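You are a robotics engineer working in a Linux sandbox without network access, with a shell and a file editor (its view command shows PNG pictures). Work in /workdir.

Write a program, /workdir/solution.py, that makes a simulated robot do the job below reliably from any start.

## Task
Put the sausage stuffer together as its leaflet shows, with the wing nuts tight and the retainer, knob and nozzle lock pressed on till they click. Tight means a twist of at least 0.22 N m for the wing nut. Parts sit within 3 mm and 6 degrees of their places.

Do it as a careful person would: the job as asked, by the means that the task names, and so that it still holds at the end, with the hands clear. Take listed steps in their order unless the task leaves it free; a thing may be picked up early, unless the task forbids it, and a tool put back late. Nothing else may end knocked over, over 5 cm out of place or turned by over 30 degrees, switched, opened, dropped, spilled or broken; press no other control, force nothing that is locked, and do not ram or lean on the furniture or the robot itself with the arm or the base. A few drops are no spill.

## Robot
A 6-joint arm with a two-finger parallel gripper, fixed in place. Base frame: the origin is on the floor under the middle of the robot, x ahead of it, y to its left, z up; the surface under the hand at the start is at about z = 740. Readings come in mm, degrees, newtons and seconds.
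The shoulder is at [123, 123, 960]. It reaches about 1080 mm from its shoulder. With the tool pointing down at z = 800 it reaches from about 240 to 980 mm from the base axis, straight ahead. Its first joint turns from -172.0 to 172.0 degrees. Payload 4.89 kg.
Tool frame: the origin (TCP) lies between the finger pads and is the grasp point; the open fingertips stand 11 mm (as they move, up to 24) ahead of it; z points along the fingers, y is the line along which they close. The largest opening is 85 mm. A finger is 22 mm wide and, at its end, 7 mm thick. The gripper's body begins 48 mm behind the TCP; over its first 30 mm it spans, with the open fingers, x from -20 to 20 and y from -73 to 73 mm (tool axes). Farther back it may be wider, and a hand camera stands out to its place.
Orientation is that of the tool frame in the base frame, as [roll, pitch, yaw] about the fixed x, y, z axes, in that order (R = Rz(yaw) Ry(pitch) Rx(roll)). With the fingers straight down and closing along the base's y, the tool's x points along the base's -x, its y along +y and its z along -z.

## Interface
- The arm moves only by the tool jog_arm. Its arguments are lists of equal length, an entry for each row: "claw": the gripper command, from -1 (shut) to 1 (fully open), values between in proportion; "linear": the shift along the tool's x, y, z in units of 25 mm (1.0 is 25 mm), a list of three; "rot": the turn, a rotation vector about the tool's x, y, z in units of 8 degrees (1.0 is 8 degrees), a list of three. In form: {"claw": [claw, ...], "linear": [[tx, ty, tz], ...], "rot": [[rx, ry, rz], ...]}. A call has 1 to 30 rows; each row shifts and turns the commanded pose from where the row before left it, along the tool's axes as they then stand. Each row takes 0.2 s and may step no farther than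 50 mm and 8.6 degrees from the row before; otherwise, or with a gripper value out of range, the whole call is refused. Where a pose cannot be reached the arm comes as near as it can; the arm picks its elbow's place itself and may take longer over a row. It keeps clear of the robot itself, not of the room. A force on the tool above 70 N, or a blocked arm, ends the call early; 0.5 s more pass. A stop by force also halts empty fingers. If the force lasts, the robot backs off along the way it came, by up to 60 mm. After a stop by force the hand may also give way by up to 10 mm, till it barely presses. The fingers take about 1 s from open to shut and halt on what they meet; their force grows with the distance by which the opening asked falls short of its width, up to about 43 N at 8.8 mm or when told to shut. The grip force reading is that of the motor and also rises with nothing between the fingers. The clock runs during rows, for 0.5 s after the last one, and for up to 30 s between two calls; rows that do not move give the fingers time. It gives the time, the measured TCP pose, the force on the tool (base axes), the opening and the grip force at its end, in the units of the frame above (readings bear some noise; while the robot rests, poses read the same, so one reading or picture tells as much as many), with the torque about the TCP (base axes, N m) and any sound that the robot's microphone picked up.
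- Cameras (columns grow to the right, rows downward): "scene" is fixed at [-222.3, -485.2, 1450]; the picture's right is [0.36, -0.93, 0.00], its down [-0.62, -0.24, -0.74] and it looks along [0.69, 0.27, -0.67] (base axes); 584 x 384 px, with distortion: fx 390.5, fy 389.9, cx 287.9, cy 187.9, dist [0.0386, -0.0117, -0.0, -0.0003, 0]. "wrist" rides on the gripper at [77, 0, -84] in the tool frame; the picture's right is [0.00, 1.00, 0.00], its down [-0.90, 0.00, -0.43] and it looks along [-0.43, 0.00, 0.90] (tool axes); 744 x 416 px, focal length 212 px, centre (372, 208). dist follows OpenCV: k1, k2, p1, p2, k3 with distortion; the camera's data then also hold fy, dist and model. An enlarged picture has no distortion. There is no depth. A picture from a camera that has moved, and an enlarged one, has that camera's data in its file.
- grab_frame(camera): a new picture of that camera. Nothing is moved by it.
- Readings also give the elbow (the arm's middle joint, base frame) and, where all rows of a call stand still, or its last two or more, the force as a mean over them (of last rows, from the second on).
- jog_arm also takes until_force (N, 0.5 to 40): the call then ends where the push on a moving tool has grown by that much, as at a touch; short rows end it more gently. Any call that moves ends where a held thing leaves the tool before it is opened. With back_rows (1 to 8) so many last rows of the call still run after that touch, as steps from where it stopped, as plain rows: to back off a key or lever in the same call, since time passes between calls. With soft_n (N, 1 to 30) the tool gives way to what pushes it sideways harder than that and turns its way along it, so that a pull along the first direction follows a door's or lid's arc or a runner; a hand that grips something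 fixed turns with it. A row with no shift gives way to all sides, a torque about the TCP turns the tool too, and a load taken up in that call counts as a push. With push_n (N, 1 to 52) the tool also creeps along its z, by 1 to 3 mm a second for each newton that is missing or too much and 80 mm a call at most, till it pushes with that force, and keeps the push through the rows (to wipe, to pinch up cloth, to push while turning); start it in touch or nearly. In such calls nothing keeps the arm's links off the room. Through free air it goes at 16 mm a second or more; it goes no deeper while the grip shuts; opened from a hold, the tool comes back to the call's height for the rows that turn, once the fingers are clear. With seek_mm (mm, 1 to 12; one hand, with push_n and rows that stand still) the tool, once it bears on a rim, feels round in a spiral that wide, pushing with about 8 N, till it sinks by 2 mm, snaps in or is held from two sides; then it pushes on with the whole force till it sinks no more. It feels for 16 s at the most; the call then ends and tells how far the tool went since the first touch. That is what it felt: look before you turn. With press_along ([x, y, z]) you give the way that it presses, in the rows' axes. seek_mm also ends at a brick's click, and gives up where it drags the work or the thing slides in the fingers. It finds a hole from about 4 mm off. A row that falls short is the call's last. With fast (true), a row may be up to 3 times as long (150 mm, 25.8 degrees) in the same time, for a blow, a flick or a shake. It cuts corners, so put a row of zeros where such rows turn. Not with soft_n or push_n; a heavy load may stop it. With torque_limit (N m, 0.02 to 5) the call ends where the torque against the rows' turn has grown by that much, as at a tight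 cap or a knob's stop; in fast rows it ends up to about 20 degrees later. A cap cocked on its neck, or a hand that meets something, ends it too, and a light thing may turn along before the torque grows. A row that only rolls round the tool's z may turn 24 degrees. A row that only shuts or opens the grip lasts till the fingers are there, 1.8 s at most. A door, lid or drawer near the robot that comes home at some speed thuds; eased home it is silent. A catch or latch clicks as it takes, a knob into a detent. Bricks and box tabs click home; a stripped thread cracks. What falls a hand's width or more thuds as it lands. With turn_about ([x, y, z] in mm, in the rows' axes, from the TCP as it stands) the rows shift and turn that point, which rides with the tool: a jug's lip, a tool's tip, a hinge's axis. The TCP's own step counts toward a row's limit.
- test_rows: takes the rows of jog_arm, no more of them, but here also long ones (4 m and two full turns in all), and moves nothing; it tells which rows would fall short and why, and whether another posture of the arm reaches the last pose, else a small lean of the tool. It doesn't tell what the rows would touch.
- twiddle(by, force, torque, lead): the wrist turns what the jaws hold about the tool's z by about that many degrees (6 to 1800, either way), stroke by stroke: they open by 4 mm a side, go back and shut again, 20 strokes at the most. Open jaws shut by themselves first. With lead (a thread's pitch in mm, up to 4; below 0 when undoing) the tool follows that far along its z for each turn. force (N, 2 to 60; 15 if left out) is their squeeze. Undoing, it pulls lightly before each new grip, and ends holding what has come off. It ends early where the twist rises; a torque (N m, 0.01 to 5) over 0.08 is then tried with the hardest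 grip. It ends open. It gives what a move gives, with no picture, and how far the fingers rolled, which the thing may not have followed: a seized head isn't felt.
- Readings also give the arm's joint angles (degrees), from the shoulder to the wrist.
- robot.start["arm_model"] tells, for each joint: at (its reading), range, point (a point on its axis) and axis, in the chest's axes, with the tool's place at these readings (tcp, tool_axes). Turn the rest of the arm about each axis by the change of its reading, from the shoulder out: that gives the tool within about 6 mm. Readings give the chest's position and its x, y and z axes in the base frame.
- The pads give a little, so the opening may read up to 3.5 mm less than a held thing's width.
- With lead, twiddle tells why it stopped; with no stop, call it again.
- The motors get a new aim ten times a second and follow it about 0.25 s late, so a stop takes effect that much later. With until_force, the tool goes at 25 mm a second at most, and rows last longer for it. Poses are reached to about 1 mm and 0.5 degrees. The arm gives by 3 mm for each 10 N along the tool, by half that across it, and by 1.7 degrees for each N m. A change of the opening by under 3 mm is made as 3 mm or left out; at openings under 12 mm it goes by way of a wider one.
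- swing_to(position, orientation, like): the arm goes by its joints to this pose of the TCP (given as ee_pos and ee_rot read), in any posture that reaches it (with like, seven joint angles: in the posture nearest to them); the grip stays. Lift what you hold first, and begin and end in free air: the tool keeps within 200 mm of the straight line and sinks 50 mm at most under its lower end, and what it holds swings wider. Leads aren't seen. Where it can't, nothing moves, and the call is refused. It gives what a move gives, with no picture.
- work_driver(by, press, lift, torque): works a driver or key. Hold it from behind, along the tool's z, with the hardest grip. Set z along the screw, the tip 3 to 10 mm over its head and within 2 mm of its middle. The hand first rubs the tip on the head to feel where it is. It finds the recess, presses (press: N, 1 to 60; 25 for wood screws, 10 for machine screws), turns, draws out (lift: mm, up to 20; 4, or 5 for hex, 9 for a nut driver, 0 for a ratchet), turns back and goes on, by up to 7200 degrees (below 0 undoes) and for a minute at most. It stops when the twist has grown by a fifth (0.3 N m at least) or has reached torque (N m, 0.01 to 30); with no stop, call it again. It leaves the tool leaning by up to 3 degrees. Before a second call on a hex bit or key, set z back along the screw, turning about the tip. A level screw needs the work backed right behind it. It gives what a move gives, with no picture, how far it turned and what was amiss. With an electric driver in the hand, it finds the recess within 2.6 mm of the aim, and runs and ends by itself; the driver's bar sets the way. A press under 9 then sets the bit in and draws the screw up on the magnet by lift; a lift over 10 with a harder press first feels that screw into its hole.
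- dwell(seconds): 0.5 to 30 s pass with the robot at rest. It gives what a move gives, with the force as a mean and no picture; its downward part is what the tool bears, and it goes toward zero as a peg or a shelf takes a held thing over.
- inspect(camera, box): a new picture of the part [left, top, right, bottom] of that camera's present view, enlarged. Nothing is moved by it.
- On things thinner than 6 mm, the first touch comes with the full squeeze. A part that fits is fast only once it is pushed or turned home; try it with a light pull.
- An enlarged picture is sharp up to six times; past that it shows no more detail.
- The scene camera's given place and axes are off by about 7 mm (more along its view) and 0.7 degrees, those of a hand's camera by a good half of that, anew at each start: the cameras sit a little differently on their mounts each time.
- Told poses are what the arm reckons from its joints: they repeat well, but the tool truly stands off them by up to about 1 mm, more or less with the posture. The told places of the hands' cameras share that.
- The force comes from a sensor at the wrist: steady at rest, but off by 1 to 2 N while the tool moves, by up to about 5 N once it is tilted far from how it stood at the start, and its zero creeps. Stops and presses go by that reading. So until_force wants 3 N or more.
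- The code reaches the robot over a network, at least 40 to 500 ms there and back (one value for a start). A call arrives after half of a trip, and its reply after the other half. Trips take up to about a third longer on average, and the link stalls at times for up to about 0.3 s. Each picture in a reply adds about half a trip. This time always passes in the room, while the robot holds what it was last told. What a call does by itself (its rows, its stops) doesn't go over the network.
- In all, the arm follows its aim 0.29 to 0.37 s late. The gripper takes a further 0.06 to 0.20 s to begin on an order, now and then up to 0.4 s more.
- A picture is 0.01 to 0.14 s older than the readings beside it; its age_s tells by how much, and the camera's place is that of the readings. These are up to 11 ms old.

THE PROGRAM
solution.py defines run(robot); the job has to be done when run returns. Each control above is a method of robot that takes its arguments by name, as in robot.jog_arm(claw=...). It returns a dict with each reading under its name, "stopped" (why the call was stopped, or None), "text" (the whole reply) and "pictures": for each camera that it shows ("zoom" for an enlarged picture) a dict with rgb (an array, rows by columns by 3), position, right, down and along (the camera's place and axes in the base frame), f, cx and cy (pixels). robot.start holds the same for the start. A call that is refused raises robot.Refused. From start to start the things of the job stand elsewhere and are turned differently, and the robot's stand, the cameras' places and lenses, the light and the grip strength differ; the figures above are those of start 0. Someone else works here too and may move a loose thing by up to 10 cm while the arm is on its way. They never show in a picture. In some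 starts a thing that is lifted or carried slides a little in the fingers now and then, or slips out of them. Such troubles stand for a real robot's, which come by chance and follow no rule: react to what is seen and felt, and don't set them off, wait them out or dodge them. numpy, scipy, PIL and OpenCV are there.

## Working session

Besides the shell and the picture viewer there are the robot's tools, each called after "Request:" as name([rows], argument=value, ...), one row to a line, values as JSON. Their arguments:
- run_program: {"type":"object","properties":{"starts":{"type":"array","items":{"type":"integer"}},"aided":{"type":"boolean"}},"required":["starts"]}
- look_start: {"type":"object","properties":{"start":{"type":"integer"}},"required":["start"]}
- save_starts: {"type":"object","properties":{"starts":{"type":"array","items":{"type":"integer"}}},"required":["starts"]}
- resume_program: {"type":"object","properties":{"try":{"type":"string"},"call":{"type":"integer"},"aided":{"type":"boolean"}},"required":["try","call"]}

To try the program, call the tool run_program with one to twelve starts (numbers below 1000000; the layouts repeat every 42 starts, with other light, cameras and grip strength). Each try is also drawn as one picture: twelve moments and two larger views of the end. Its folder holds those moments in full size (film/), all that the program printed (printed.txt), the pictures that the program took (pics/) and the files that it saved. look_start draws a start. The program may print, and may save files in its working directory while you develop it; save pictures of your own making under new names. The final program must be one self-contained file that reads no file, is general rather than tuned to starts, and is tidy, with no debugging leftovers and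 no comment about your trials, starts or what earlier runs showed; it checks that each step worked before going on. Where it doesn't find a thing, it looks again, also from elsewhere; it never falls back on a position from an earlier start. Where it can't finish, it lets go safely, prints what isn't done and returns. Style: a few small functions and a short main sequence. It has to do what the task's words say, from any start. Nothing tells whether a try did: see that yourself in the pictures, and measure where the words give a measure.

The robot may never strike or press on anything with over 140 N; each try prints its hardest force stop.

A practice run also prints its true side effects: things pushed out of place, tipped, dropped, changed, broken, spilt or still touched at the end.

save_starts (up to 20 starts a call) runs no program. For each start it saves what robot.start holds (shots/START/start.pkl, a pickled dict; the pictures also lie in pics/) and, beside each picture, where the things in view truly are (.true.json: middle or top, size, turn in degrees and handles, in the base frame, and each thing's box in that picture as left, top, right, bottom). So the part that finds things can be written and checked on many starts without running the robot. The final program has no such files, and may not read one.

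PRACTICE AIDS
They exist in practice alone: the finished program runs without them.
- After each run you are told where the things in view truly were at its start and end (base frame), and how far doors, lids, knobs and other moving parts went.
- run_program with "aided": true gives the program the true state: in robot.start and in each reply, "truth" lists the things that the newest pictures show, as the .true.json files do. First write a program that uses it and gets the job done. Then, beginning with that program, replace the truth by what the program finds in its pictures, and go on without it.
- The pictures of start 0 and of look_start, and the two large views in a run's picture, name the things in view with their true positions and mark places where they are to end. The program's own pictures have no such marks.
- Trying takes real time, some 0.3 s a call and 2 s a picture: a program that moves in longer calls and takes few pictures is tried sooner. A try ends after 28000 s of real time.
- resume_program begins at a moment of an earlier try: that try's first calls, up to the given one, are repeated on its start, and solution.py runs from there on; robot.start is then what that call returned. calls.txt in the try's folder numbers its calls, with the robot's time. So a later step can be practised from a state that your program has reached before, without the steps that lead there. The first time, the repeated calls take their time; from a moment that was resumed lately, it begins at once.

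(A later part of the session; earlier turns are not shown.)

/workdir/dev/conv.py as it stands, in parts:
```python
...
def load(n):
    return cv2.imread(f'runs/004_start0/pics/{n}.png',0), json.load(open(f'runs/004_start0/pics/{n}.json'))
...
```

```bash
cd /workdir/dev; cat ../runs/025_start5/printed.txt | grep -v '^ *$' | grep -v '!! MOVED' | cut -c1-170 | sed -n '/^== 11/,$p' | grep -v tighten | head -130; ls ../runs/025_start5; head -5 ../runs/025_start5/calls.txt; tail -30 ../runs/025_start5/printed.txt | cut -c1-200 | grep -v '^ *$' | tail -5
```

```text
== 11 wing nut 1855.3 cpu 137
  #91 locate wing nut 0.71 moved [-2.5  0.5 -1. ] tilt 97.5 at [ 328.5 -169.6    3.4] TRUE-est [-0.2  0.6  0.9] tilt 90/97
  plan False 4.2 w 20.4 tilt 8 origin in tool [  3.05 -10.2   20.59]
  at pick 4.4 [-0.09 -0.23 -0.11] [0.6, 0.4, 0.1] 20.8 31.0
  #92 watch [0.83 0.82] slid 0.7 [-1.3  0.3  1.5 -1.8 -0.   0.6] gap 20.8 30.7 TRUE-est [-0.1  0.8  1.8] tilt 98/97
  #93 watch [0.77 0.71] slid 0.9 [-2.7 -0.1  3.4  2.   0.1  1. ] gap 20.8 31.0 TRUE-est [-0.2  0.6  1.8] tilt 98/97
  #94 watch [0.87 0.79] slid 0.7 [-0.5  0.3  0.2 -2.2 -0.1 -2.5] gap 20.8 31.1 TRUE-est [-1.   0.5  1.7] tilt 97/97
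  lower -1.0 off [-0.34  0.67] [0.6, 0.4, -0.2] False None
  #95 locate wing nut 0.80 moved [ 0.5 -0.7 -2.6] tilt 89.8 at [ 310.5 -101.     2.2] TRUE-est [-0.6  0.4  0.7] tilt 90/90
  plan False 9.9 w 38 tilt 66 origin in tool [-1.03  0.   30.16]
  at pick 1.4 [-0.27 -0.42 -1.12] [1.4, 1.6, 4.3] 38.0 29.1
  #96 watch [0.8  0.75] slid 0.8 [-2.9  0.4  2.9 -0.7 -1.2  0.3] gap 38.0 28.9 TRUE-est [ 0.6 -0.1 -0.4] tilt 90/90
  #97 watch [0.82 0.79] slid 0.1 [-0.2  0.1  0.3 -0.4  0.1  0.1] gap 38.0 30.0 TRUE-est [-0.4 -0.2 -0.6] tilt 90/90
  #98 watch [0.85 0.88] slid 1.2 [ 2.7 -0.4 -3.2 -0.5  0.7  0.2] gap 38.0 29.6 TRUE-est [-0.7  0.1 -0.2] tilt 1/0
  #99 watch [0.92 0.85] slid 0.2 [ 0.2  0.  -0.3 -0.6  2.3  0.2] gap 38.0 29.7 TRUE-est [-4.4  0.7 -2.2] tilt 1/0
  lower 2.9 off [-0.03 -0.48] [-0.4, 0.4, 0.5] True None
  #100 watch [0.93 0.81] slid 0.2 [-0.1 -0.   0.  -1.1  1.8  0.4] gap 38.0 29.1 TRUE-est [-4.2  1.  -1.7] tilt 1/0
  lower 3.1 off [1.27 0.42] [-0.3, 0.4, 0.2] True None
  lower 2.9 off [ 0.97 -0.68] [-0.6, 0.4, 0.2] True None
  lower 2.9 off [-0.43 -0.88] [-0.4, 0.0, 0.7] True None
  lower 3.0 off [-1.23  0.32] [-0.5, -0.1, 0.4] True None
  lower 3.0 off [-0.93  1.12] [-0.2, 0.2, 0.5] True None
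  lower 2.7 off [0.17 0.82] [-0.4, 0.3, 0.2] True None
  #101 watch [0.94 0.8 ] slid 0.2 [-0.  -0.  -0.1 -0.6  2.   0.2] gap 38.0 29.3 TRUE-est [-4.3  0.5 -1.6] tilt 1/0
  lower 3.0 off [ 2.67 -0.68] [-0.4, 0.3, 0.2] True None
  lower 2.9 off [ 1.47 -1.58] [-0.3, 0.1, 0.1] True None
  lower 3.0 off [ 0.57 -1.58] [-0.5, 0.4, 0.1] True None
  lower 2.7 off [-0.43 -1.48] [-0.5, 0.2, 0.2] True None
  lower 2.9 off [-1.43 -1.18] [-0.3, 0.3, 0.7] True None
  lower 2.9 off [-2.33 -0.28] [-0.1, 0.1, 0.1] True None
  #102 watch [0.93 0.8 ] slid 0.2 [-0.  -0.1 -0.1 -0.5  2.   0.2] gap 38.0 29.5 TRUE-est [-4.1  0.6 -1.7] tilt 0/0
  lower 2.8 off [-1.03  1.62] [-0.4, 0.2, -0.1] True None
  lower 2.9 off [-0.93  2.22] [-0.2, 0.2, 0.1] True None
  lower 3.0 off [0.87 1.92] [-0.2, -0.1, 0.2] True None
  lower 3.0 off [1.87 0.42] [-0.5, -0.2, 0.2] True None
  #103 locate wing nut 0.71 moved [-4.1  0.5 -4.7] tilt 0.5 at [ 315.8 -112.7   -4.2] TRUE-est [ 0.1  0.2 -0.9] tilt 0/1
  plan True 1.4 w 5 tilt 0 origin in tool [ 0.    0.   36.39]
  at pick 12.0 [ 0.31 -0.05 -0.04] [0.6, 0.0, 0.1] 4.8 30.0
  #104 watch [0.75 0.68] slid 1.0 [-0.7  0.1 -0.5  1.2 -1.   0. ] gap 4.8 29.6 TRUE-est [-0.1  0.2  1.3] tilt 0/0
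  #105 watch [0.78 0.56] slid 0.2 [ 0.3 -0.1 -0.5 -0.4 -0.5 -0. ] gap 4.8 29.9 TRUE-est [-0.3  0.2  0.4] tilt 0/0
  #106 watch [0.75 0.6 ] slid 0.6 [-0.1 -0.1 -0.1 -0.9  1.5  0. ] gap 4.8 29.4 TRUE-est [ 0.1 -0.1  0.9] tilt 1/0
  lower -1.4 off [ 0.14 -0.02] [0.4, 0.8, -0.2] False None
  nut at [-62.38  -0.45 179.  ] 85.1
  stroke 0 [-62.58  -0.14 215.35] 89.8 4.8 [0.7, 0.3, 3.6] [0.03, 0.11, 0.02] None None
  stroke 1 [-62.37  -0.07 216.05] 89.9 5.2 [0.6, 0.1, 2.6] [-0.02, 0.06, 0.02] None None
  stroke 2 [-62.23  -0.07 217.15] 89.6 5.2 [1.0, 0.2, 2.8] [0.12, 0.02, 0.01] None None
  stroke 3 [-62.37  -0.36 216.15] 90.3 5.2 [4.4, 2.4, 2.3] [0.0, 0.05, 0.01] None None
  stroke 4 [-62.44  -0.14 215.35] 89.9 5.2 [1.0, 0.1, 2.9] [0.09, 0.01, 0.01] None None
  stroke 5 [-62.01  -0.   214.55] 90.0 5.2 [0.5, 0.3, 2.4] [-0.02, 0.04, 0.02] None None
  stroke 6 [-62.15  -0.14 213.75] 90.1 5.2 [-0.1, 0.5, 3.8] [-0.02, 0.1, 0.01] None None
  stroke 7 [-62.3   -0.14 214.05] 89.8 4.8 [0.3, 0.6, 2.3] [0.11, -0.02, 0.04] None None
  stroke 8 [-62.22  -0.07 212.65] 89.8 5.2 [0.5, 0.7, 2.7] [-0.04, 0.06, -0.02] None None
  stroke 9 [-62.29  -0.29 212.85] 89.7 5.2 [-0.1, 0.7, 3.6] [-0.02, 0.09, -0.01] None None
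  stroke 10 [-62.58  -0.29 211.65] 90.1 5.2 [1.0, 0.0, 2.6] [0.0, 0.07, 0.03] None None
  stroke 11 [-62.36  -0.07 210.95] 89.9 5.2 [0.3, 0.7, 2.0] [0.07, -0.04, 0.0] None None
  stroke 12 [-62.22  -0.07 210.15] 89.8 5.2 [0.1, 0.0, 2.4] [-0.04, 0.04, 0.12] None None
  stroke 13 [-62.08  -0.22 210.75] -80.6 5.2 [0.6, 0.3, 0.0] [-0.03, 0.04, -0.26] None stopped in row 3: the torque grew by the amount asked; the commanded pose is now th
  #107 locate wing nut 0.90 moved [ 0.3 -0.3  0.9] tilt 0.2 at [-62.   -0.  172.9] TRUE-est [ 0.2 -0.3 -0.3] tilt 0/0
  result [-0.04 -0.03  0.89] 0.9 0.3
== 12 palm knob 2331.8 cpu 148
  #108 locate palm knob 0.93 moved [-0.4  0.   0.8] tilt 0.1 at [ 209.2 -112.3   -4.6] TRUE-est [ 0.3 -0.  -1.1] tilt 0/0
  plan True 1.2 w 42 tilt 0 origin in tool [ 0.    0.   29.22]
  at pick 7.0 [ 0.31 -0.27 -0.06] [0.9, -0.1, 0.3] 41.6 31.2
  #109 watch [0.89 0.84] slid 0.5 [-0.1  0.  -0.5 -0.   0.2 -0. ] gap 41.6 30.5 TRUE-est [0.1 0.5 0.7] tilt 0/0
  #110 watch [0.88 0.83] slid 0.0 [-0.1  0.   0.1  0.1 -0.1  0. ] gap 41.6 30.0 TRUE-est [ 0.2  0.5 -0.1] tilt 0/0
  #111 watch [0.9  0.85] slid 0.1 [-0.1  0.   0.1  0.  -0.1  0. ] gap 41.6 30.7 TRUE-est [-0.3  0.3  0.5] tilt 0/0
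  lower 11.6 off [-0.06 -0.31] [0.6, 0.1, -0.4] False None
  lower 0.8 off [ 0.29 -0.19] [0.7, 0.4, 2.6] False None
  press 0.7 [0.2, 0.3, 5.9] None
  press 0.7 [0.1, 0.4, 7.8] None
  press 0.6 [0.6, 0.2, 11.0] None
  press 0.5 [0.0, 0.6, 13.4] None
  press 0.4 [1.5, 0.4, 16.8] None
  press -0.7 [0.3, 1.0, 17.2] snap
  #112 locate palm knob 0.91 moved [0.2 0.4 0.3] tilt 0.1 at [  0.1   0.5 201.3] TRUE-est [-0.2  0.  -0.2] tilt 0/0
  result [0.44 0.27 0.26] 0.6 0.1
== 13 steel nozzle 2401.9 cpu 151
  #113 locate steel nozzle 0.87 moved [0.6 0.2 0.4] tilt 95.0 at [ 493.2 -133.9    0.3] TRUE-est [-0.4  0.3  0. ] tilt 70/95
  plan True 1.4 w 16.6 tilt 11 origin in tool [-33.67   0.    19.9 ]
  at pick 2.6 [-0.16  0.25 -0.15] [0.8, 0.5, 0.3] 16.4 32.6
  #114 watch [0.82 0.77] slid 0.4 [ 0.4 -0.2 -0.9 -0.   0.9 -0.3] gap 16.4 31.7 TRUE-est [-0.5  0.3  0.3] tilt 72/95
  #115 watch [0.85 0.58] slid 0.1 [-0.4 -0.   0.6  0.  -0.4  0. ] gap 16.4 31.8 TRUE-est [-0.1 -0.  -0.3] tilt 72/95
  #116 watch [0.88 0.83] slid 0.3 [ 0.  -0.1  0.1  0.  -0.1  0.2] gap 16.4 32.0 TRUE-est [-0.3 -0.1 -0.5] tilt 72/90
  lower 13.4 off [ 0.03 -0.62] [0.8, 0.4, -0.2] False None
  lower 0.2 off [-0.1   0.15] [0.5, 0.3, 0.6] True None
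  #117 locate steel nozzle 0.79 moved [-0.1 -0.1 -0.2] tilt 90.9 at [ -0.1 -51.2  16.4] TRUE-est [ 0.4  0.6 -0.1] tilt 73/91
  result [-0.15  0.35  0.15] 0.3 1.0
== 14 nozzle lock 2473.0 cpu 155
  #118 locate nozzle lock 0.96 moved [-0.1 -0.1  0.2] tilt 0.3 at [360.2 -20.   -5.1] unseen
  plan True 2.9 w 38 tilt 24 origin in tool [ 2.23  0.   28.36]
  at pick 2.0 [ 0.15  0.06 -0.23] [0.9, 0.9, 0.5] 38.0 30.5
  #119 watch [0.89 0.84] slid 0.3 [-1.  -0.   0.9 -0.3 -0.4  0.1] gap 38.0 30.9 unseen
  #120 watch [0.89 0.84] slid 0.1 [ 0.4 -0.  -0.5 -0.   0.1  0. ] gap 38.0 30.3 unseen
  #121 watch [0.89 0.84] slid 0.2 [ 0.8 -0.1 -0.9  0.3  0.6 -0.1] gap 38.0 30.4 unseen
  lower 152.7 off [0.16 0.77] [1.1, 0.7, 0.3] False None
  lower 95.8 off [-0.54  0.67] [0.4, 0.7, 0.5] False None
  lower 38.4 off [0.16 0.07] [1.1, 0.6, 0.6] False None
  lower 11.8 off [-0.14  0.77] [0.8, 0.7, 0.9] False None
  lower 1.4 off [0.06 0.57] [0.8, 0.7, 1.6] True None
  press 1.2 [0.7, 0.8, 4.8] None
  press 1.2 [0.4, 1.0, 6.9] None
  press 1.1 [0.4, 1.2, 8.7] None
  press 1.0 [-0.9, 2.1, 12.7] None
  press 1.0 [-1.3, 2.6, 14.4] None
  press 1.0 [-2.1, 2.9, 18.0] None
  press 0.1 [-1.8, 3.6, 18.8] snap
  #122 locate nozzle lock 0.94 moved [-0.  -0.2 -0.2] tilt 1.2 at [ -0.2 -42.3  31.9] unseen
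  result [-0.26  0.2  -0.14] 0.4 1.2
== 15 wide nozzle 2586.2 cpu 161
  #123 locate wide nozzle 0.89 moved [-0.1  0.2  0.4] tilt 0.2 at [363.2  48.   -4.9] TRUE-est [ 0.   0.1 -0.7] tilt 0/0
  plan True 0.7 w 19.0 tilt 6 origin in tool [ 5.21 -0.   68.87]
  at pick 43.9 [ 0.35 -0.39  0.55] [0.9, 0.1, 0.2] 18.8 31.4
  #124 watch [0.85 0.79] slid 0.3 [ 0.1  0.  -0.3 -0.1 -0.3  0. ] gap 18.8 32.1 TRUE-est [ 0.   0.3 -0.4] tilt 0/0
  #125 watch [0.89 0.84] slid 0.1 [ 0.1 -0.  -0.1  0.1 -0.1 -0. ] gap 18.8 31.9 TRUE-est [-0.6  0.3 -0.2] tilt 0/0
  #126 watch [0.84 0.79] slid 0.2 [ 0.4 -0.1 -0.4  0.1 -0.1 -0. ] gap 18.4 32.1 TRUE-est [0.1 0.7 0.5] tilt 1/0
  lower 11.6 off [-0.16  0.63] [0.7, 0.1, 0.1] False None
  lower -0.3 off [0.34 0.13] [0.5, 0.3, 2.6] False None
  #127 locate wide nozzle 0.88 moved [-0.1  0.5 -0.1] tilt 0.2 at [-82.5 -72.9  -0.1] TRUE-est [ 0.2 -0.4 -0.9] tilt 0/0
  result [-0.46  0.11 -0.07] 0.6 0.2
== 16 thin nozzle 2661.0 cpu 166
  #128 locate thin nozzle 0.86 moved [-0.4  0.1 -0.6] tilt 96.8 at [443.7 -15.3  -1.3] TRUE-est [0.  0.6 0.1] tilt 98/97
  plan True 4.2 w 12.4 tilt 55 origin in tool [10.9   0.   33.54]
  at pick 3.2 [-0.31  0.05 -0.12] [1.8, 0.0, 0.7] 12.0 25.7
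  #129 watch [0.78 0.62] slid 1.2 [-0.2 -0.  -1.3 -0.  -1.   0. ] gap 12.0 25.5 TRUE-est [ 0.3  0.4 -1.2] tilt 98/97
  #130 watch [0.82 0.74] slid 0.6 [-0.7 -0.   1.3 -0.1  0.9  0.1] gap 12.0 25.8 TRUE-est [ 0.1  0.6 -0.6] tilt 98/97
  #131 watch [0.8  0.74] slid 0.4 [-0.5 -0.1  0.9  0.1  0.5 -0.1] gap 12.0 26.1 TRUE-est [ 0.1 -1.1 -0.3] tilt 1/0
  lower 11.3 off [-0.34  1.16] [0.3, 1.0, 0.8] False None
  lower 0.7 off [0.05 0.62] [-3.5, 7.9, 3.6] False None
  #132 locate thin nozzle 0.88 moved [-0.3 -0.   0.1] tilt 0.6 at [ 81.9 -73.2   0.1] TRUE-est [-0.3 -0.6 -0.9] tilt 0/1
  result [-0.14 -0.17  0.12] 0.6 0.6
calls.txt
dump.pkl
film
film.png
pics
printed.txt
solution.py
state0.pkl
state1.pkl
state10.pkl
state11.pkl
state12.pkl
state13.pkl
state14.pkl
state15.pkl
state16.pkl
state17.pkl
state2.pkl
state3.pkl
state4.pkl
state5.pkl
state6.pkl
state7.pkl
state8.pkl
state9.pkl
1 0.1 s grab_frame
2 3.0 s test_rows
3 6.9 s jog_arm
4 7.9 s jog_arm
5 8.1 s test_rows
  !! MOVED wing nut [ 779. -338.  938.] [ 691. -425.  938.] tilt 0 t 2732.8 hand [ 624. -375.  857.]
  !! MOVED wing nut [ 691. -425.  938.] [ 779. -338.  938.] tilt 0 t 2732.8 hand [ 624. -375.  857.]
  #132 locate thin nozzle 0.88 moved [-0.3 -0.   0.1] tilt 0.6 at [ 81.9 -73.2   0.1] TRUE-est [-0.3 -0.6 -0.9] tilt 0/1
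  result [-0.14 -0.17  0.12] 0.6 0.6
ALL DONE 2732.8 cpu 171
```

```bash
cd /workdir/dev; for s in 3 2 6 7; do echo "#### $s"; grep -v '^ *$' ../runs/025_start$s/printed.txt | grep -v '!! MOVED' | cut -c1-170 | head -24; done
```

```text
#### 3
== 0 outlet cup 0.0 cpu 1
  #0 locate outlet cup 0.76 moved [ 0.2 -0.   0. ] tilt 0.3 at [-222.6  -50.    -5.2] TRUE-est [0.3 0.4 0.2] tilt 0/0
  plan True 1.4 w 58.6 tilt 0 origin in tool [ 0.    0.   31.12]
  at pick 12.0 [ 0.09 -0.07  0.25] [0.3, 0.0, 0.3] 58.4 29.3
  #1 watch [0.8  0.74] slid 0.3 [ 0.2  0.1 -0.3  0.2 -0.2  0. ] gap 58.4 29.9 TRUE-est [0.3 0.6 0.3] tilt 0/0
  #2 watch [0.8  0.74] slid 0.2 [ 0.1  0.   0.   0.1 -0.1  0. ] gap 58.4 29.6 TRUE-est [0.3 0.5 0.6] tilt 0/0
  #3 watch [0.71 0.67] slid 1.5 [0.6 0.4 0.8 0.1 0.2 0. ] gap 58.1 28.6 TRUE-est [-1.4  1.1 -0.8] tilt 2/0
  #4 watch [0.78 0.85] slid 1.3 [ 0.9  0.3  0.4 -0.6 -2.4 -0. ] gap 58.1 28.3 TRUE-est [-0.6  1.  -0.2] tilt 2/0
  #5 watch [0.91 0.8 ] slid 0.1 [ 0.1  0.  -0.2  0.  -0.   0. ] gap 58.1 28.3 TRUE-est [ 0.5 -0.2  0.2] tilt 1/0
  lower 81.4 off [ 0.43 -1.05] [-0.2, -0.1, -2.1] False None
  lower 22.6 off [ 0.53 -0.15] [0.3, -0.2, -2.1] False None
  lower 0.0 off [-0.06  0.31] [0.2, 0.2, -2.0] True None
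  #6 locate outlet cup 0.82 moved [-0.2  0.  -0.7] tilt 0.5 at [ 0.2 -0.5 -0.8] TRUE-est [0.4 0.  0.6] tilt 0/1
  result [ 0.15 -0.51 -0.75] 0.8 0.5
== 1 gasket 85.1 cpu 7
  #7 locate gasket 0.84 moved [ 0.  -0.1 -1. ] tilt 0.8 at [-375.4 -183.8    1.9] TRUE-est [-0.4  0.5  0.5] tilt 0/1
  plan True 6.1 w 52 tilt 0 origin in tool [ 0.   0.  21.7]
  at pick 1.2 [-0.11  0.09 -3.67] [-0.3, 0.0, 1.5] 41.6 2.2
  #8 watch [0.92 0.86] slid 0.7 [-1.6  0.   2.7  0.6 -1.6 -0. ] gap 41.6 2.2 TRUE-est [-0.4  0.4  0.9] tilt 0/0
  #9 watch [0.83 0.78] slid 0.5 [-0.3  0.   0.4  0.8 -0.3  0. ] gap 41.6 2.5 TRUE-est [-0.2  0.6  0.3] tilt 0/0
  #10 watch [0.9  0.85] slid 0.3 [-0.2 -0.   0.3  0.4 -0.1  0. ] gap 41.6 1.9 TRUE-est [ 0.2 -0.3  0.8] tilt 0/0
  lower 5.0 off [-0.36 -0.42] [0.4, 0.0, 1.7] True None
  #11 watch [0.85 0.8 ] slid 0.3 [-0.3 -0.   0.3  0.2 -0.1  0. ] gap 41.6 1.6 TRUE-est [ 0.  -0.4  0.4] tilt 0/0
  lower 4.9 off [0.95 0.61] [0.7, 0.0, 0.6] True None
#### 2
== 0 outlet cup 0.0 cpu 1
  #0 locate outlet cup 0.75 moved [-0.2  0.3  0.1] tilt 0.2 at [-225.3  -56.7   -5.3] TRUE-est [0.3 0.1 0.2] tilt 0/0
  plan True 1.3 w 58.6 tilt 0 origin in tool [ 0.    0.   27.12]
  at pick 8.0 [ 0.07 -0.05  0.48] [-0.2, -0.3, -0.5] 58.5 24.2
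  #1 watch [0.78 0.74] slid 0.3 [ 0.4  0.1 -0.4  0.4 -0.6 -0. ] gap 58.5 24.4 TRUE-est [0.3 0.2 0.2] tilt 0/0
  #2 watch [0.78 0.72] slid 0.1 [ 0.   0.   0.1 -0.  -0.2 -0. ] gap 58.5 24.3 TRUE-est [-0.5 -0.1  0.5] tilt 0/0
Trying again: the outlet cup slipped out of the fingers.
  found 0 outlet cup 0.72 [-217.  -68.   19.] 0
  #3 locate outlet cup 0.77 moved [ 0.1  0.6 -0. ] tilt 0.3 at [-213.3  -54.1   -5.3] TRUE-est [-0.   0.1  0.2] tilt 0/0
  plan True 1.4 w 58.6 tilt 0 origin in tool [ 0.    0.   27.12]
  at pick 8.0 [ 0.18 -0.03  0.21] [0.0, 0.7, 0.6] 58.5 24.4
  #4 watch [0.79 0.66] slid 0.3 [ 0.4  0.  -0.6  0.2 -0.3  0. ] gap 58.5 23.7 TRUE-est [-0.1  0.2  0.2] tilt 0/0
  #5 watch [0.81 0.64] slid 0.1 [ 0.1  0.   0.   0.2 -0.3  0. ] gap 58.5 23.4 TRUE-est [ 0.2 -0.1  0.3] tilt 0/0
  #6 watch [0.84 0.67] slid 0.2 [ 0.   0.1  0.2 -0.  -0.4 -0. ] gap 58.5 23.6 TRUE-est [-0.6  0.9  0.4] tilt 0/0
  lower 86.3 off [-0.17  0.13] [-0.2, -0.3, -2.6] False None
  lower 29.0 off [-0.07  0.63] [-0.3, 0.4, -2.5] False None
  lower 11.6 off [-0.27  0.13] [-0.6, 0.5, -3.6] False None
  lower -0.2 off [-0.2  -0.11] [-0.5, 0.3, -1.3] False None
  #7 locate outlet cup 0.84 moved [ 0.  -0.  -0.1] tilt 0.2 at [ 0.3 -0.  -0. ] TRUE-est [-0.3  0.6 -0.2] tilt 0/0
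  result [ 0.26 -0.03 -0.04] 0.2 0.3
== 1 gasket 145.8 cpu 14
  #8 locate gasket 0.85 moved [-0.1  0.1  0. ] tilt 0.7 at [-384.8 -182.5    2.3] TRUE-est [-0.   0.5 -0. ] tilt 0/1
  plan True 6.9 w 52 tilt 0 origin in tool [ 0.   0.  21.7]
  at pick 1.2 [ 0.21 -0.25 -3.04] [-0.1, 0.9, 0.6] 42.0 2.1
#### 6
== 0 outlet cup 0.0 cpu 1
  #0 locate outlet cup 0.78 moved [ 0.1 -0.1  0.2] tilt 0.1 at [-216.2  -60.3   -5. ] TRUE-est [ 0.2 -0.8  0.3] tilt 0/0
  plan True 1.5 w 58.6 tilt 0 origin in tool [ 0.    0.   31.12]
  at pick 12.0 [-0.35  0.14  1.13] [-0.6, 0.6, 4.3] 58.4 33.8
  #1 watch [0.83 0.78] slid 0.4 [ 0.3  0.2 -0.6  0.3 -0.1  0. ] gap 58.4 34.3 TRUE-est [ 0.1 -0.9  0.5] tilt 0/0
  #2 watch [0.8  0.77] slid 0.1 [-0.1  0.   0.1  0.1 -0.2 -0. ] gap 58.4 34.1 TRUE-est [-0.1 -0.7  0.1] tilt 0/0
Trying again: the outlet cup slipped out of the fingers.
  found 0 outlet cup 0.77 [-219.  -70.   19.] 0
  #3 locate outlet cup 0.78 moved [ 0.3 -0.3  0.1] tilt 0.1 at [-216.5  -55.1   -5.1] TRUE-est [-0.2 -0.6  0.4] tilt 0/0
  plan True 1.4 w 58.6 tilt 0 origin in tool [ 0.    0.   27.12]
  at pick 8.0 [0.25 0.08 0.07] [0.3, 0.1, 1.2] 58.4 34.4
  #4 watch [0.73 0.69] slid 0.8 [-0.1  0.2 -0.3 -0.7 -0.5  0. ] gap 58.4 34.7 TRUE-est [-0.4 -0.6  0.5] tilt 0/0
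  #5 watch [0.75 0.7 ] slid 0.4 [ 0.3 -0.  -0.4  0.6  0.7 -0. ] gap 58.4 34.6 TRUE-est [ 0.  -0.6  0.8] tilt 0/0
  #6 watch [0.81 0.76] slid 0.5 [ 0.3 -0.1 -0.4  0.6  0.9 -0. ] gap 58.4 34.4 TRUE-est [-0.4 -0.5  0.3] tilt 0/0
  lower 85.5 off [-0.36 -0.48] [-0.1, 0.2, -2.1] False None
  lower 27.8 off [-0.06  0.12] [0.1, 0.5, -1.9] False None
  lower 11.7 off [ 0.34 -0.28] [0.6, 0.2, -1.7] False None
  lower 2.7 off [-0.36 -0.08] [0.1, -0.5, -1.8] True None
  #7 watch [0.79 0.73] slid 0.3 [ 0.3 -0.1 -0.3  0.6 -0.1  0. ] gap 58.4 34.5 TRUE-est [-0.4 -0.4  0.4] tilt 0/0
  lower 0.8 off [ 0.64 -0.48] [0.1, 0.8, -1.3] True None
  #8 locate outlet cup 0.80 moved [-0.4  0.2 -0. ] tilt 0.4 at [-0.3  0.3 -0. ] TRUE-est [ 0.3 -0.7  0.3] tilt 0/0
  result [-0.34  0.26 -0.05] 0.4 0.3
== 1 gasket 145.5 cpu 17
  #9 locate gasket 0.85 moved [ 0.3 -0.4 -0.6] tilt 0.8 at [-379.9 -180.     2. ] TRUE-est [ 0.3 -0.7  0.6] tilt 0/1
#### 7
== 0 outlet cup 0.0 cpu 1
  #0 locate outlet cup 0.74 moved [-0.2  0.1 -0.1] tilt 0.1 at [-238.4  -46.5   -5.1] TRUE-est [ 0.3  0.9 -0.4] tilt 0/0
  plan True 1.4 w 58.6 tilt 0 origin in tool [ 0.    0.   31.12]
  at pick 12.0 [-0.44  0.17 -0.45] [0.1, 0.0, 0.2] 58.4 35.8
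  #1 watch [0.79 0.66] slid 0.4 [ 0.4  0.1  0.   0.5 -0.3 -0. ] gap 58.4 35.8 TRUE-est [ 0.3  0.8 -0.4] tilt 0/0
  #2 watch [0.78 0.68] slid 0.1 [-0.   0.   0.1 -0.2 -0.3 -0. ] gap 58.4 35.0 TRUE-est [ 0.7  0.8 -0.3] tilt 0/0
  #3 watch [0.88 0.84] slid 0.2 [ 0.1  0.   0.  -0.4 -0.1 -0. ] gap 58.4 36.0 TRUE-est [ 0.4  0.4 -0.9] tilt 0/0
  lower 81.3 off [-0.32  0.21] [-0.2, 0.1, -1.8] False None
  lower 23.7 off [-0.32  0.01] [-0.3, 0.0, -2.3] False None
  lower -0.1 off [0.38 0.21] [0.1, 0.1, -0.3] False None
  #4 locate outlet cup 0.80 moved [-0.2 -0.2 -0.5] tilt 0.3 at [-0.  -0.  -0.6] TRUE-est [ 0.7  0.9 -0.1] tilt 0/0
  result [-0.02 -0.01 -0.57] 0.5 0.4
== 1 gasket 80.5 cpu 6
  #5 locate gasket 0.85 moved [ 0.2  0.1 -1. ] tilt 0.7 at [-394.7 -175.8    2.1] TRUE-est [-0.4  0.8  0. ] tilt 0/1
  plan True 6.2 w 52 tilt 0 origin in tool [ 0.   0.  21.7]
  at pick 1.2 [ 0.2  -0.31 -4.05] [0.0, -0.1, 1.3] 39.7 2.2
  #6 watch [0.89 0.84] slid 1.3 [-3.5  0.1  5.8 -0.5 -3.7 -0. ] gap 39.7 2.5 TRUE-est [-0.3  1.  -0.8] tilt 0/0
  #7 watch [0.59 0.8 ] slid 3.1 [-0.   0.   4.3  0.9 -0.4  0.1] gap 39.9 2.8 TRUE-est [-0.3  1.  -4.9] tilt 0/0
  #8 watch [0.91 0.86] slid 0.1 [-0.1 -0.   0.1 -0.5  0.  -0. ] gap 39.9 2.8 TRUE-est [0.5 0.3 0.2] tilt 1/0
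  lower 0.8 off [-0.21 -0.18] [-1.3, 0.7, 4.0] False None
  #9 locate gasket 0.93 moved [ 0.4  0.6 -1.7] tilt 0.3 at [-0.4 -0.1 30.3] TRUE-est [0.5 0.7 0.6] tilt 0/0
  result [-0.44 -0.09 -1.72] 1.8 0.3
== 2 plunger 143.3 cpu 10
  #10 locate plunger 0.85 moved [-0.3 -0.1 -0.3] tilt 0.1 at [-241.3   51.4   -5.3] TRUE-est [ 0.8  0.9 -0.3] tilt 0/0
```

```bash
cd /workdir/dev; python3 - <<'E'
import json,glob
for p in sorted(glob.glob('/workdir/shots/0/pics/*.true.json'))[:1]:
    d=json.load(open(p));
    print(json.dumps(d)[:1500])
E
ls /workdir/runs | tail -15
```

```text
{"time_s": 0.0, "things": [{"name": "outlet cup", "centre": [748.0, -74.0, 774.0], "size": [59.0, 88.0, 48.0], "yaw": -136.0, "tilt": 0, "foot_top_z": [750.0, 798.0], "box": [260, 112, 288, 137]}, {"name": "gasket", "centre": [785.0, 117.0, 760.0], "size": [52.0, 52.0, 5.0], "yaw": -136.0, "tilt": 0, "foot_top_z": [758.0, 763.0], "box": [219, 107, 235, 116]}, {"name": "plunger", "centre": [827.0, -154.0, 839.0], "size": [46.0, 46.0, 178.0], "yaw": -136.0, "tilt": 0, "foot_top_z": [750.0, 928.0], "box": [299, 71, 313, 127]}, {"name": "piston seal", "centre": [724.0, 58.0, 761.0], "size": [46.0, 46.0, 6.0], "yaw": -136.0, "tilt": 0, "foot_top_z": [758.0, 764.0], "box": [227, 119, 242, 128]}, {"name": "barrel", "centre": [885.0, -28.0, 810.0], "size": [52.0, 52.0, 120.0], "yaw": -135.0, "tilt": 0, "foot_top_z": [750.0, 870.0], "box": [269, 74, 285, 112]}, {"name": "cross head", "centre": [838.0, 32.0, 756.0], "size": [156.0, 48.0, 12.0], "yaw": 37.0, "tilt": 0, "foot_top_z": [750.0, 762.0], "box": [245, 96, 268, 124]}, {"name": "guide bush", "centre": [363.0, -566.0, 760.0], "size": [30.0, 30.0, 21.0], "yaw": -63.0, "tilt": 0, "foot_top_z": [750.0, 771.0], "box": [411, 256, 426, 271]}, {"name": "washer",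 "centre": [367.0, -282.0, 759.0], "size": [24.0, 24.0, 3.0], "yaw": -137.0, "tilt": 0, "foot_top_z": [758.0, 761.0], "box": [290, 224, 300, 232]}, {"name": "washer", "centre": [316.0, -330.0, 759.0], "size": [24.0, 24.0, 3.0], "yaw": -137.0, "tilt": 0, "foot_top_z": [758.0, 761.
019_start0
020_start0
021_start0
022_start0
023_start0
024_start0
025_start1
025_start2
025_start3
025_start4
025_start5
025_start6
025_start7
025_start8
025_start9
```

```bash
cd /workdir/dev; for s in 1 2 3 4 5 6 7 8 9; do echo "## $s"; grep -E '!! MOVED|^==|^Trying' ../runs/025_start$s/printed.txt | grep -v -E 'washer \[ *[67]|wing nut \[ *[67]' | cut -c1-130 | awk '!/MOVED (washer|wing nut)/' | head -14; done; grep -l "has been moved\|is not where" ../runs/0*/printed.txt
```

```text
## 1
== 0 outlet cup 0.0 cpu 1
== 1 gasket 97.3 cpu 7
Trying again: the gasket does not go in.
== 2 plunger 361.1 cpu 15
== 3 piston seal 423.8 cpu 19
  !! MOVED outlet cup [ 583. -375.  779.] [ 584. -382.  779.] tilt 0 t 604.5 hand [ 586. -381.  835.]
  !! MOVED gasket [ 593. -385.  789.] [ 595. -392.  789.] tilt 0 t 604.5 hand [ 586. -381.  835.]
  !! MOVED plunger [ 593. -385.  881.] [ 594. -390.  881.] tilt 0 t 604.5 hand [ 586. -381.  835.]
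  !! MOVED plunger [ 594. -390.  881.] [ 595. -385.  882.] tilt 4 t 614.0 hand [ 585. -379.  839.]
  !! MOVED outlet cup [ 585. -385.  779.] [ 588. -395.  779.] tilt 0 t 622.1 hand [ 585. -383.  845.]
  !! MOVED gasket [ 596. -395.  790.] [ 600. -404.  789.] tilt 0 t 622.1 hand [ 585. -383.  845.]
  !! MOVED plunger [ 595. -385.  882.] [ 584. -362.  881.] tilt 28 t 622.1 hand [ 585. -383.  845.]
  !! MOVED plunger [ 584. -362.  881.] [ 596. -339.  869.] tilt 46 t 628.8 hand [ 584. -382.  848.]
  !! MOVED plunger [ 596. -339.  869.] [ 594. -349.  864.] tilt 48 t 634.1 hand [ 584. -384.  852.]
## 2
== 0 outlet cup 0.0 cpu 1
Trying again: the outlet cup slipped out of the fingers.
== 1 gasket 145.8 cpu 14
Trying again: the gasket does not go in.
== 2 plunger 409.6 cpu 22
== 3 piston seal 479.9 cpu 27
  !! MOVED outlet cup [ 477. -336.  779.] [ 478. -342.  779.] tilt 0 t 595.6 hand [ 477. -343.  836.]
  !! MOVED gasket [ 487. -346.  789.] [ 489. -351.  789.] tilt 0 t 595.6 hand [ 477. -343.  836.]
  !! MOVED plunger [ 487. -346.  881.] [ 488. -351.  881.] tilt 0 t 595.6 hand [ 477. -343.  836.]
  !! MOVED outlet cup [ 478. -342.  779.] [ 479. -346.  779.] tilt 0 t 603.5 hand [ 477. -344.  841.]
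  !! MOVED gasket [ 489. -351.  789.] [ 490. -355.  789.] tilt 0 t 603.5 hand [ 477. -344.  841.]
  !! MOVED outlet cup [ 479. -346.  779.] [ 481. -352.  779.] tilt 0 t 611.3 hand [ 476. -345.  846.]
  !! MOVED gasket [ 490. -355.  789.] [ 492. -361.  790.] tilt 0 t 611.3 hand [ 476. -345.  846.]
  !! MOVED plunger [ 489. -352.  881.] [ 483. -344.  883.] tilt 11 t 611.3 hand [ 476. -345.  846.]
## 3
== 0 outlet cup 0.0 cpu 1
== 1 gasket 85.1 cpu 7
Trying again: the gasket does not go in.
Trying again: the gasket does not go in.
== 2 plunger 432.1 cpu 19
== 3 piston seal 488.0 cpu 23
  !! MOVED outlet cup [ 691. -265.  779.] [ 700. -268.  779.] tilt 0 t 579.4 hand [ 696. -276.  835.]
  !! MOVED gasket [ 700. -276.  789.] [ 709. -279.  790.] tilt 0 t 579.4 hand [ 696. -276.  835.]
  !! MOVED plunger [ 700. -275.  881.] [ 706. -279.  881.] tilt 0 t 579.4 hand [ 696. -276.  835.]
  !! MOVED outlet cup [ 700. -268.  779.] [ 703. -271.  786.] tilt 7 t 582.9 hand [ 698. -274.  842.]
  !! MOVED gasket [ 709. -279.  790.] [ 712. -282.  795.] tilt 7 t 582.9 hand [ 698. -274.  842.]
  !! MOVED plunger [ 706. -279.  881.] [ 694. -286.  890.] tilt 11 t 582.9 hand [ 698. -274.  842.]
  !! MOVED outlet cup [ 703. -271.  786.] [ 718. -275.  779.] tilt 0 t 590.1 hand [ 701. -275.  847.]
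  !! MOVED gasket [ 712. -282.  795.] [ 725. -288.  789.] tilt 0 t 590.1 hand [ 701. -275.  847.]
## 4
== 0 outlet cup 0.0 cpu 1
== 1 gasket 94.8 cpu 6
Trying again: the gasket does not go in.
Trying again: the gasket does not go in.
== 2 plunger 484.6 cpu 19
== 3 piston seal 548.6 cpu 22
  !! MOVED outlet cup [ 584. -300.  779.] [ 584. -307.  779.] tilt 0 t 657.5 hand [ 589. -309.  832.]
  !! MOVED gasket [ 594. -310.  789.] [ 594. -316.  789.] tilt 0 t 657.5 hand [ 589. -309.  832.]
  !! MOVED plunger [ 593. -310.  881.] [ 594. -316.  881.] tilt 0 t 657.5 hand [ 589. -309.  832.]
  !! MOVED outlet cup [ 584. -307.  779.] [ 585. -312.  779.] tilt 0 t 667.3 hand [ 587. -307.  837.]
  !! MOVED gasket [ 594. -316.  789.] [ 596. -321.  790.] tilt 0 t 667.3 hand [ 587. -307.  837.]
  !! MOVED outlet cup [ 585. -312.  779.] [ 586. -318.  779.] tilt 0 t 677.9 hand [ 587. -307.  842.]
  !! MOVED gasket [ 596. -321.  790.] [ 598. -326.  790.] tilt 0 t 677.9 hand [ 587. -307.  842.]
  !! MOVED plunger [ 596. -315.  882.] [ 583. -276.  877.] tilt 34 t 677.9 hand [ 587. -307.  842.]
## 5
== 0 outlet cup 0.0 cpu 1
== 1 gasket 93.1 cpu 6
== 2 plunger 160.7 cpu 11
Trying again: the plunger slipped out of the fingers.
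== 3 piston seal 325.9 cpu 69
Trying again: the piston seal does not go in.
Trying again: the piston seal does not go in.
Trying again: the piston seal does not go in.
== 4 retainer disc 1025.6 cpu 94
== 5 barrel 1132.0 cpu 105
== 6 cross head 1234.4 cpu 113
== 7 guide bush 1303.3 cpu 115
== 8 washer 1369.5 cpu 118
== 9 washer 1425.4 cpu 120
## 6
== 0 outlet cup 0.0 cpu 1
Trying again: the outlet cup slipped out of the fingers.
== 1 gasket 145.5 cpu 17
Trying again: the gasket does not go in.
Trying again: the gasket does not go in.
== 2 plunger 549.7 cpu 29
== 3 piston seal 608.2 cpu 33
Trying again: the piston seal does not go in.
  !! MOVED outlet cup [ 513. -371.  779.] [ 521. -373.  779.] tilt 0 t 953.8 hand [ 520. -378.  830.]
  !! MOVED gasket [ 523. -381.  789.] [ 530. -383.  789.] tilt 0 t 953.8 hand [ 520. -378.  830.]
  !! MOVED plunger [ 523. -382.  881.] [ 530. -384.  881.] tilt 0 t 953.8 hand [ 520. -378.  830.]
  !! MOVED outlet cup [ 521. -373.  779.] [ 527. -374.  779.] tilt 0 t 957.6 hand [ 519. -374.  837.]
  !! MOVED gasket [ 530. -383.  789.] [ 535. -385.  790.] tilt 0 t 957.6 hand [ 519. -374.  837.]
  !! MOVED plunger [ 530. -384.  881.] [ 520. -382.  883.] tilt 8 t 957.6 hand [ 519. -374.  837.]
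## 7
== 0 outlet cup 0.0 cpu 1
== 1 gasket 80.5 cpu 6
== 2 plunger 143.3 cpu 10
== 3 piston seal 198.5 cpu 14
  !! MOVED outlet cup [ 729. -301.  779.] [ 737. -303.  779.] tilt 0 t 314.6 hand [ 737. -306.  838.]
  !! MOVED gasket [ 739. -311.  789.] [ 746. -313.  789.] tilt 0 t 314.6 hand [ 737. -306.  838.]
  !! MOVED plunger [ 741. -312.  881.] [ 747. -314.  881.] tilt 0 t 314.6 hand [ 737. -306.  838.]
  !! MOVED outlet cup [ 738. -303.  779.] [ 750. -306.  779.] tilt 0 t 330.3 hand [ 737. -307.  848.]
  !! MOVED gasket [ 747. -314.  789.] [ 758. -317.  790.] tilt 0 t 330.3 hand [ 737. -307.  848.]
  !! MOVED plunger [ 745. -313.  881.] [ 727. -315.  883.] tilt 19 t 330.3 hand [ 737. -307.  848.]
  !! MOVED plunger [ 727. -315.  883.] [ 697. -324.  866.] tilt 50 t 336.6 hand [ 736. -307.  852.]
  !! MOVED plunger [ 697. -324.  866.] [ 701. -322.  861.] tilt 53 t 345.4 hand [ 737. -309.  853.]
  !! MOVED gasket [ 762. -322.  792.] [ 762. -319.  789.] tilt 0 t 385.3 hand [ 738. -308.  862.]
  !! MOVED plunger [ 701. -322.  861.] [ 714. -319.  864.] tilt 47 t 385.3 hand [ 738. -308.  862.]
## 8
== 0 outlet cup 0.0 cpu 1
== 1 gasket 93.6 cpu 7
Trying again: the gasket does not go in.
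Trying again: the gasket does not go in.
Trying again: the gasket is not where it should be.
## 9
== 0 outlet cup 0.0 cpu 1
== 1 gasket 78.7 cpu 6
Trying again: the gasket does not go in.
Trying again: the gasket does not go in.
Trying again: the gasket does not go in.
Trying again: the gasket does not go in.
Trying again: the gasket does not go in.
Trying again: the gasket is not where it should be.
../runs/013_start0/printed.txt
../runs/025_start6/printed.txt
../runs/025_start7/printed.txt
../runs/025_start8/printed.txt
../runs/025_start9/printed.txt
```

```bash
cd /workdir/dev; grep -v '^ *$' ../runs/013_start0/printed.txt | cut -c1-170 | grep -n -B8 -A8 "has been moved\|is not where" | head -60; grep -n "==" ../runs/013_start0/printed.txt; grep -n -B6 -A6 slipped ../runs/01[3-9]_start0/printed.txt ../runs/02[0-4]_start0/printed.txt | cut -c1-200 | head -40
```

```text
100-  File "solution.py", line 1279, in run
101-    save_state(job,k);LOG('==',k,STEPS[k].kind.name,job.arm.reading['time']);job.install(STEPS[k])
102-                                                                             ~~~~~~~~~~~^^^^^^^^^^
103-  File "solution.py", line 1176, in install
104-    hand.locate(part, hand.study(part))
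105-    ~~~~~~~~~~~^^^^^^^^^^^^^^^^^^^^^^^^
106-  File "solution.py", line 1055, in locate
107-    raise Lost(part)
108:<run_path>.Lost: the cross head is not where it was
1:== 0 outlet cup 0.0
17:== 1 gasket 93.0
28:== 2 plunger 159.4
39:== 3 piston seal 210.2
53:== 4 retainer disc 315.1
79:== 5 barrel 427.1
97:== 6 cross head 529.5
101:    save_state(job,k);LOG('==',k,STEPS[k].kind.name,job.arm.reading['time']);job.install(STEPS[k])
```

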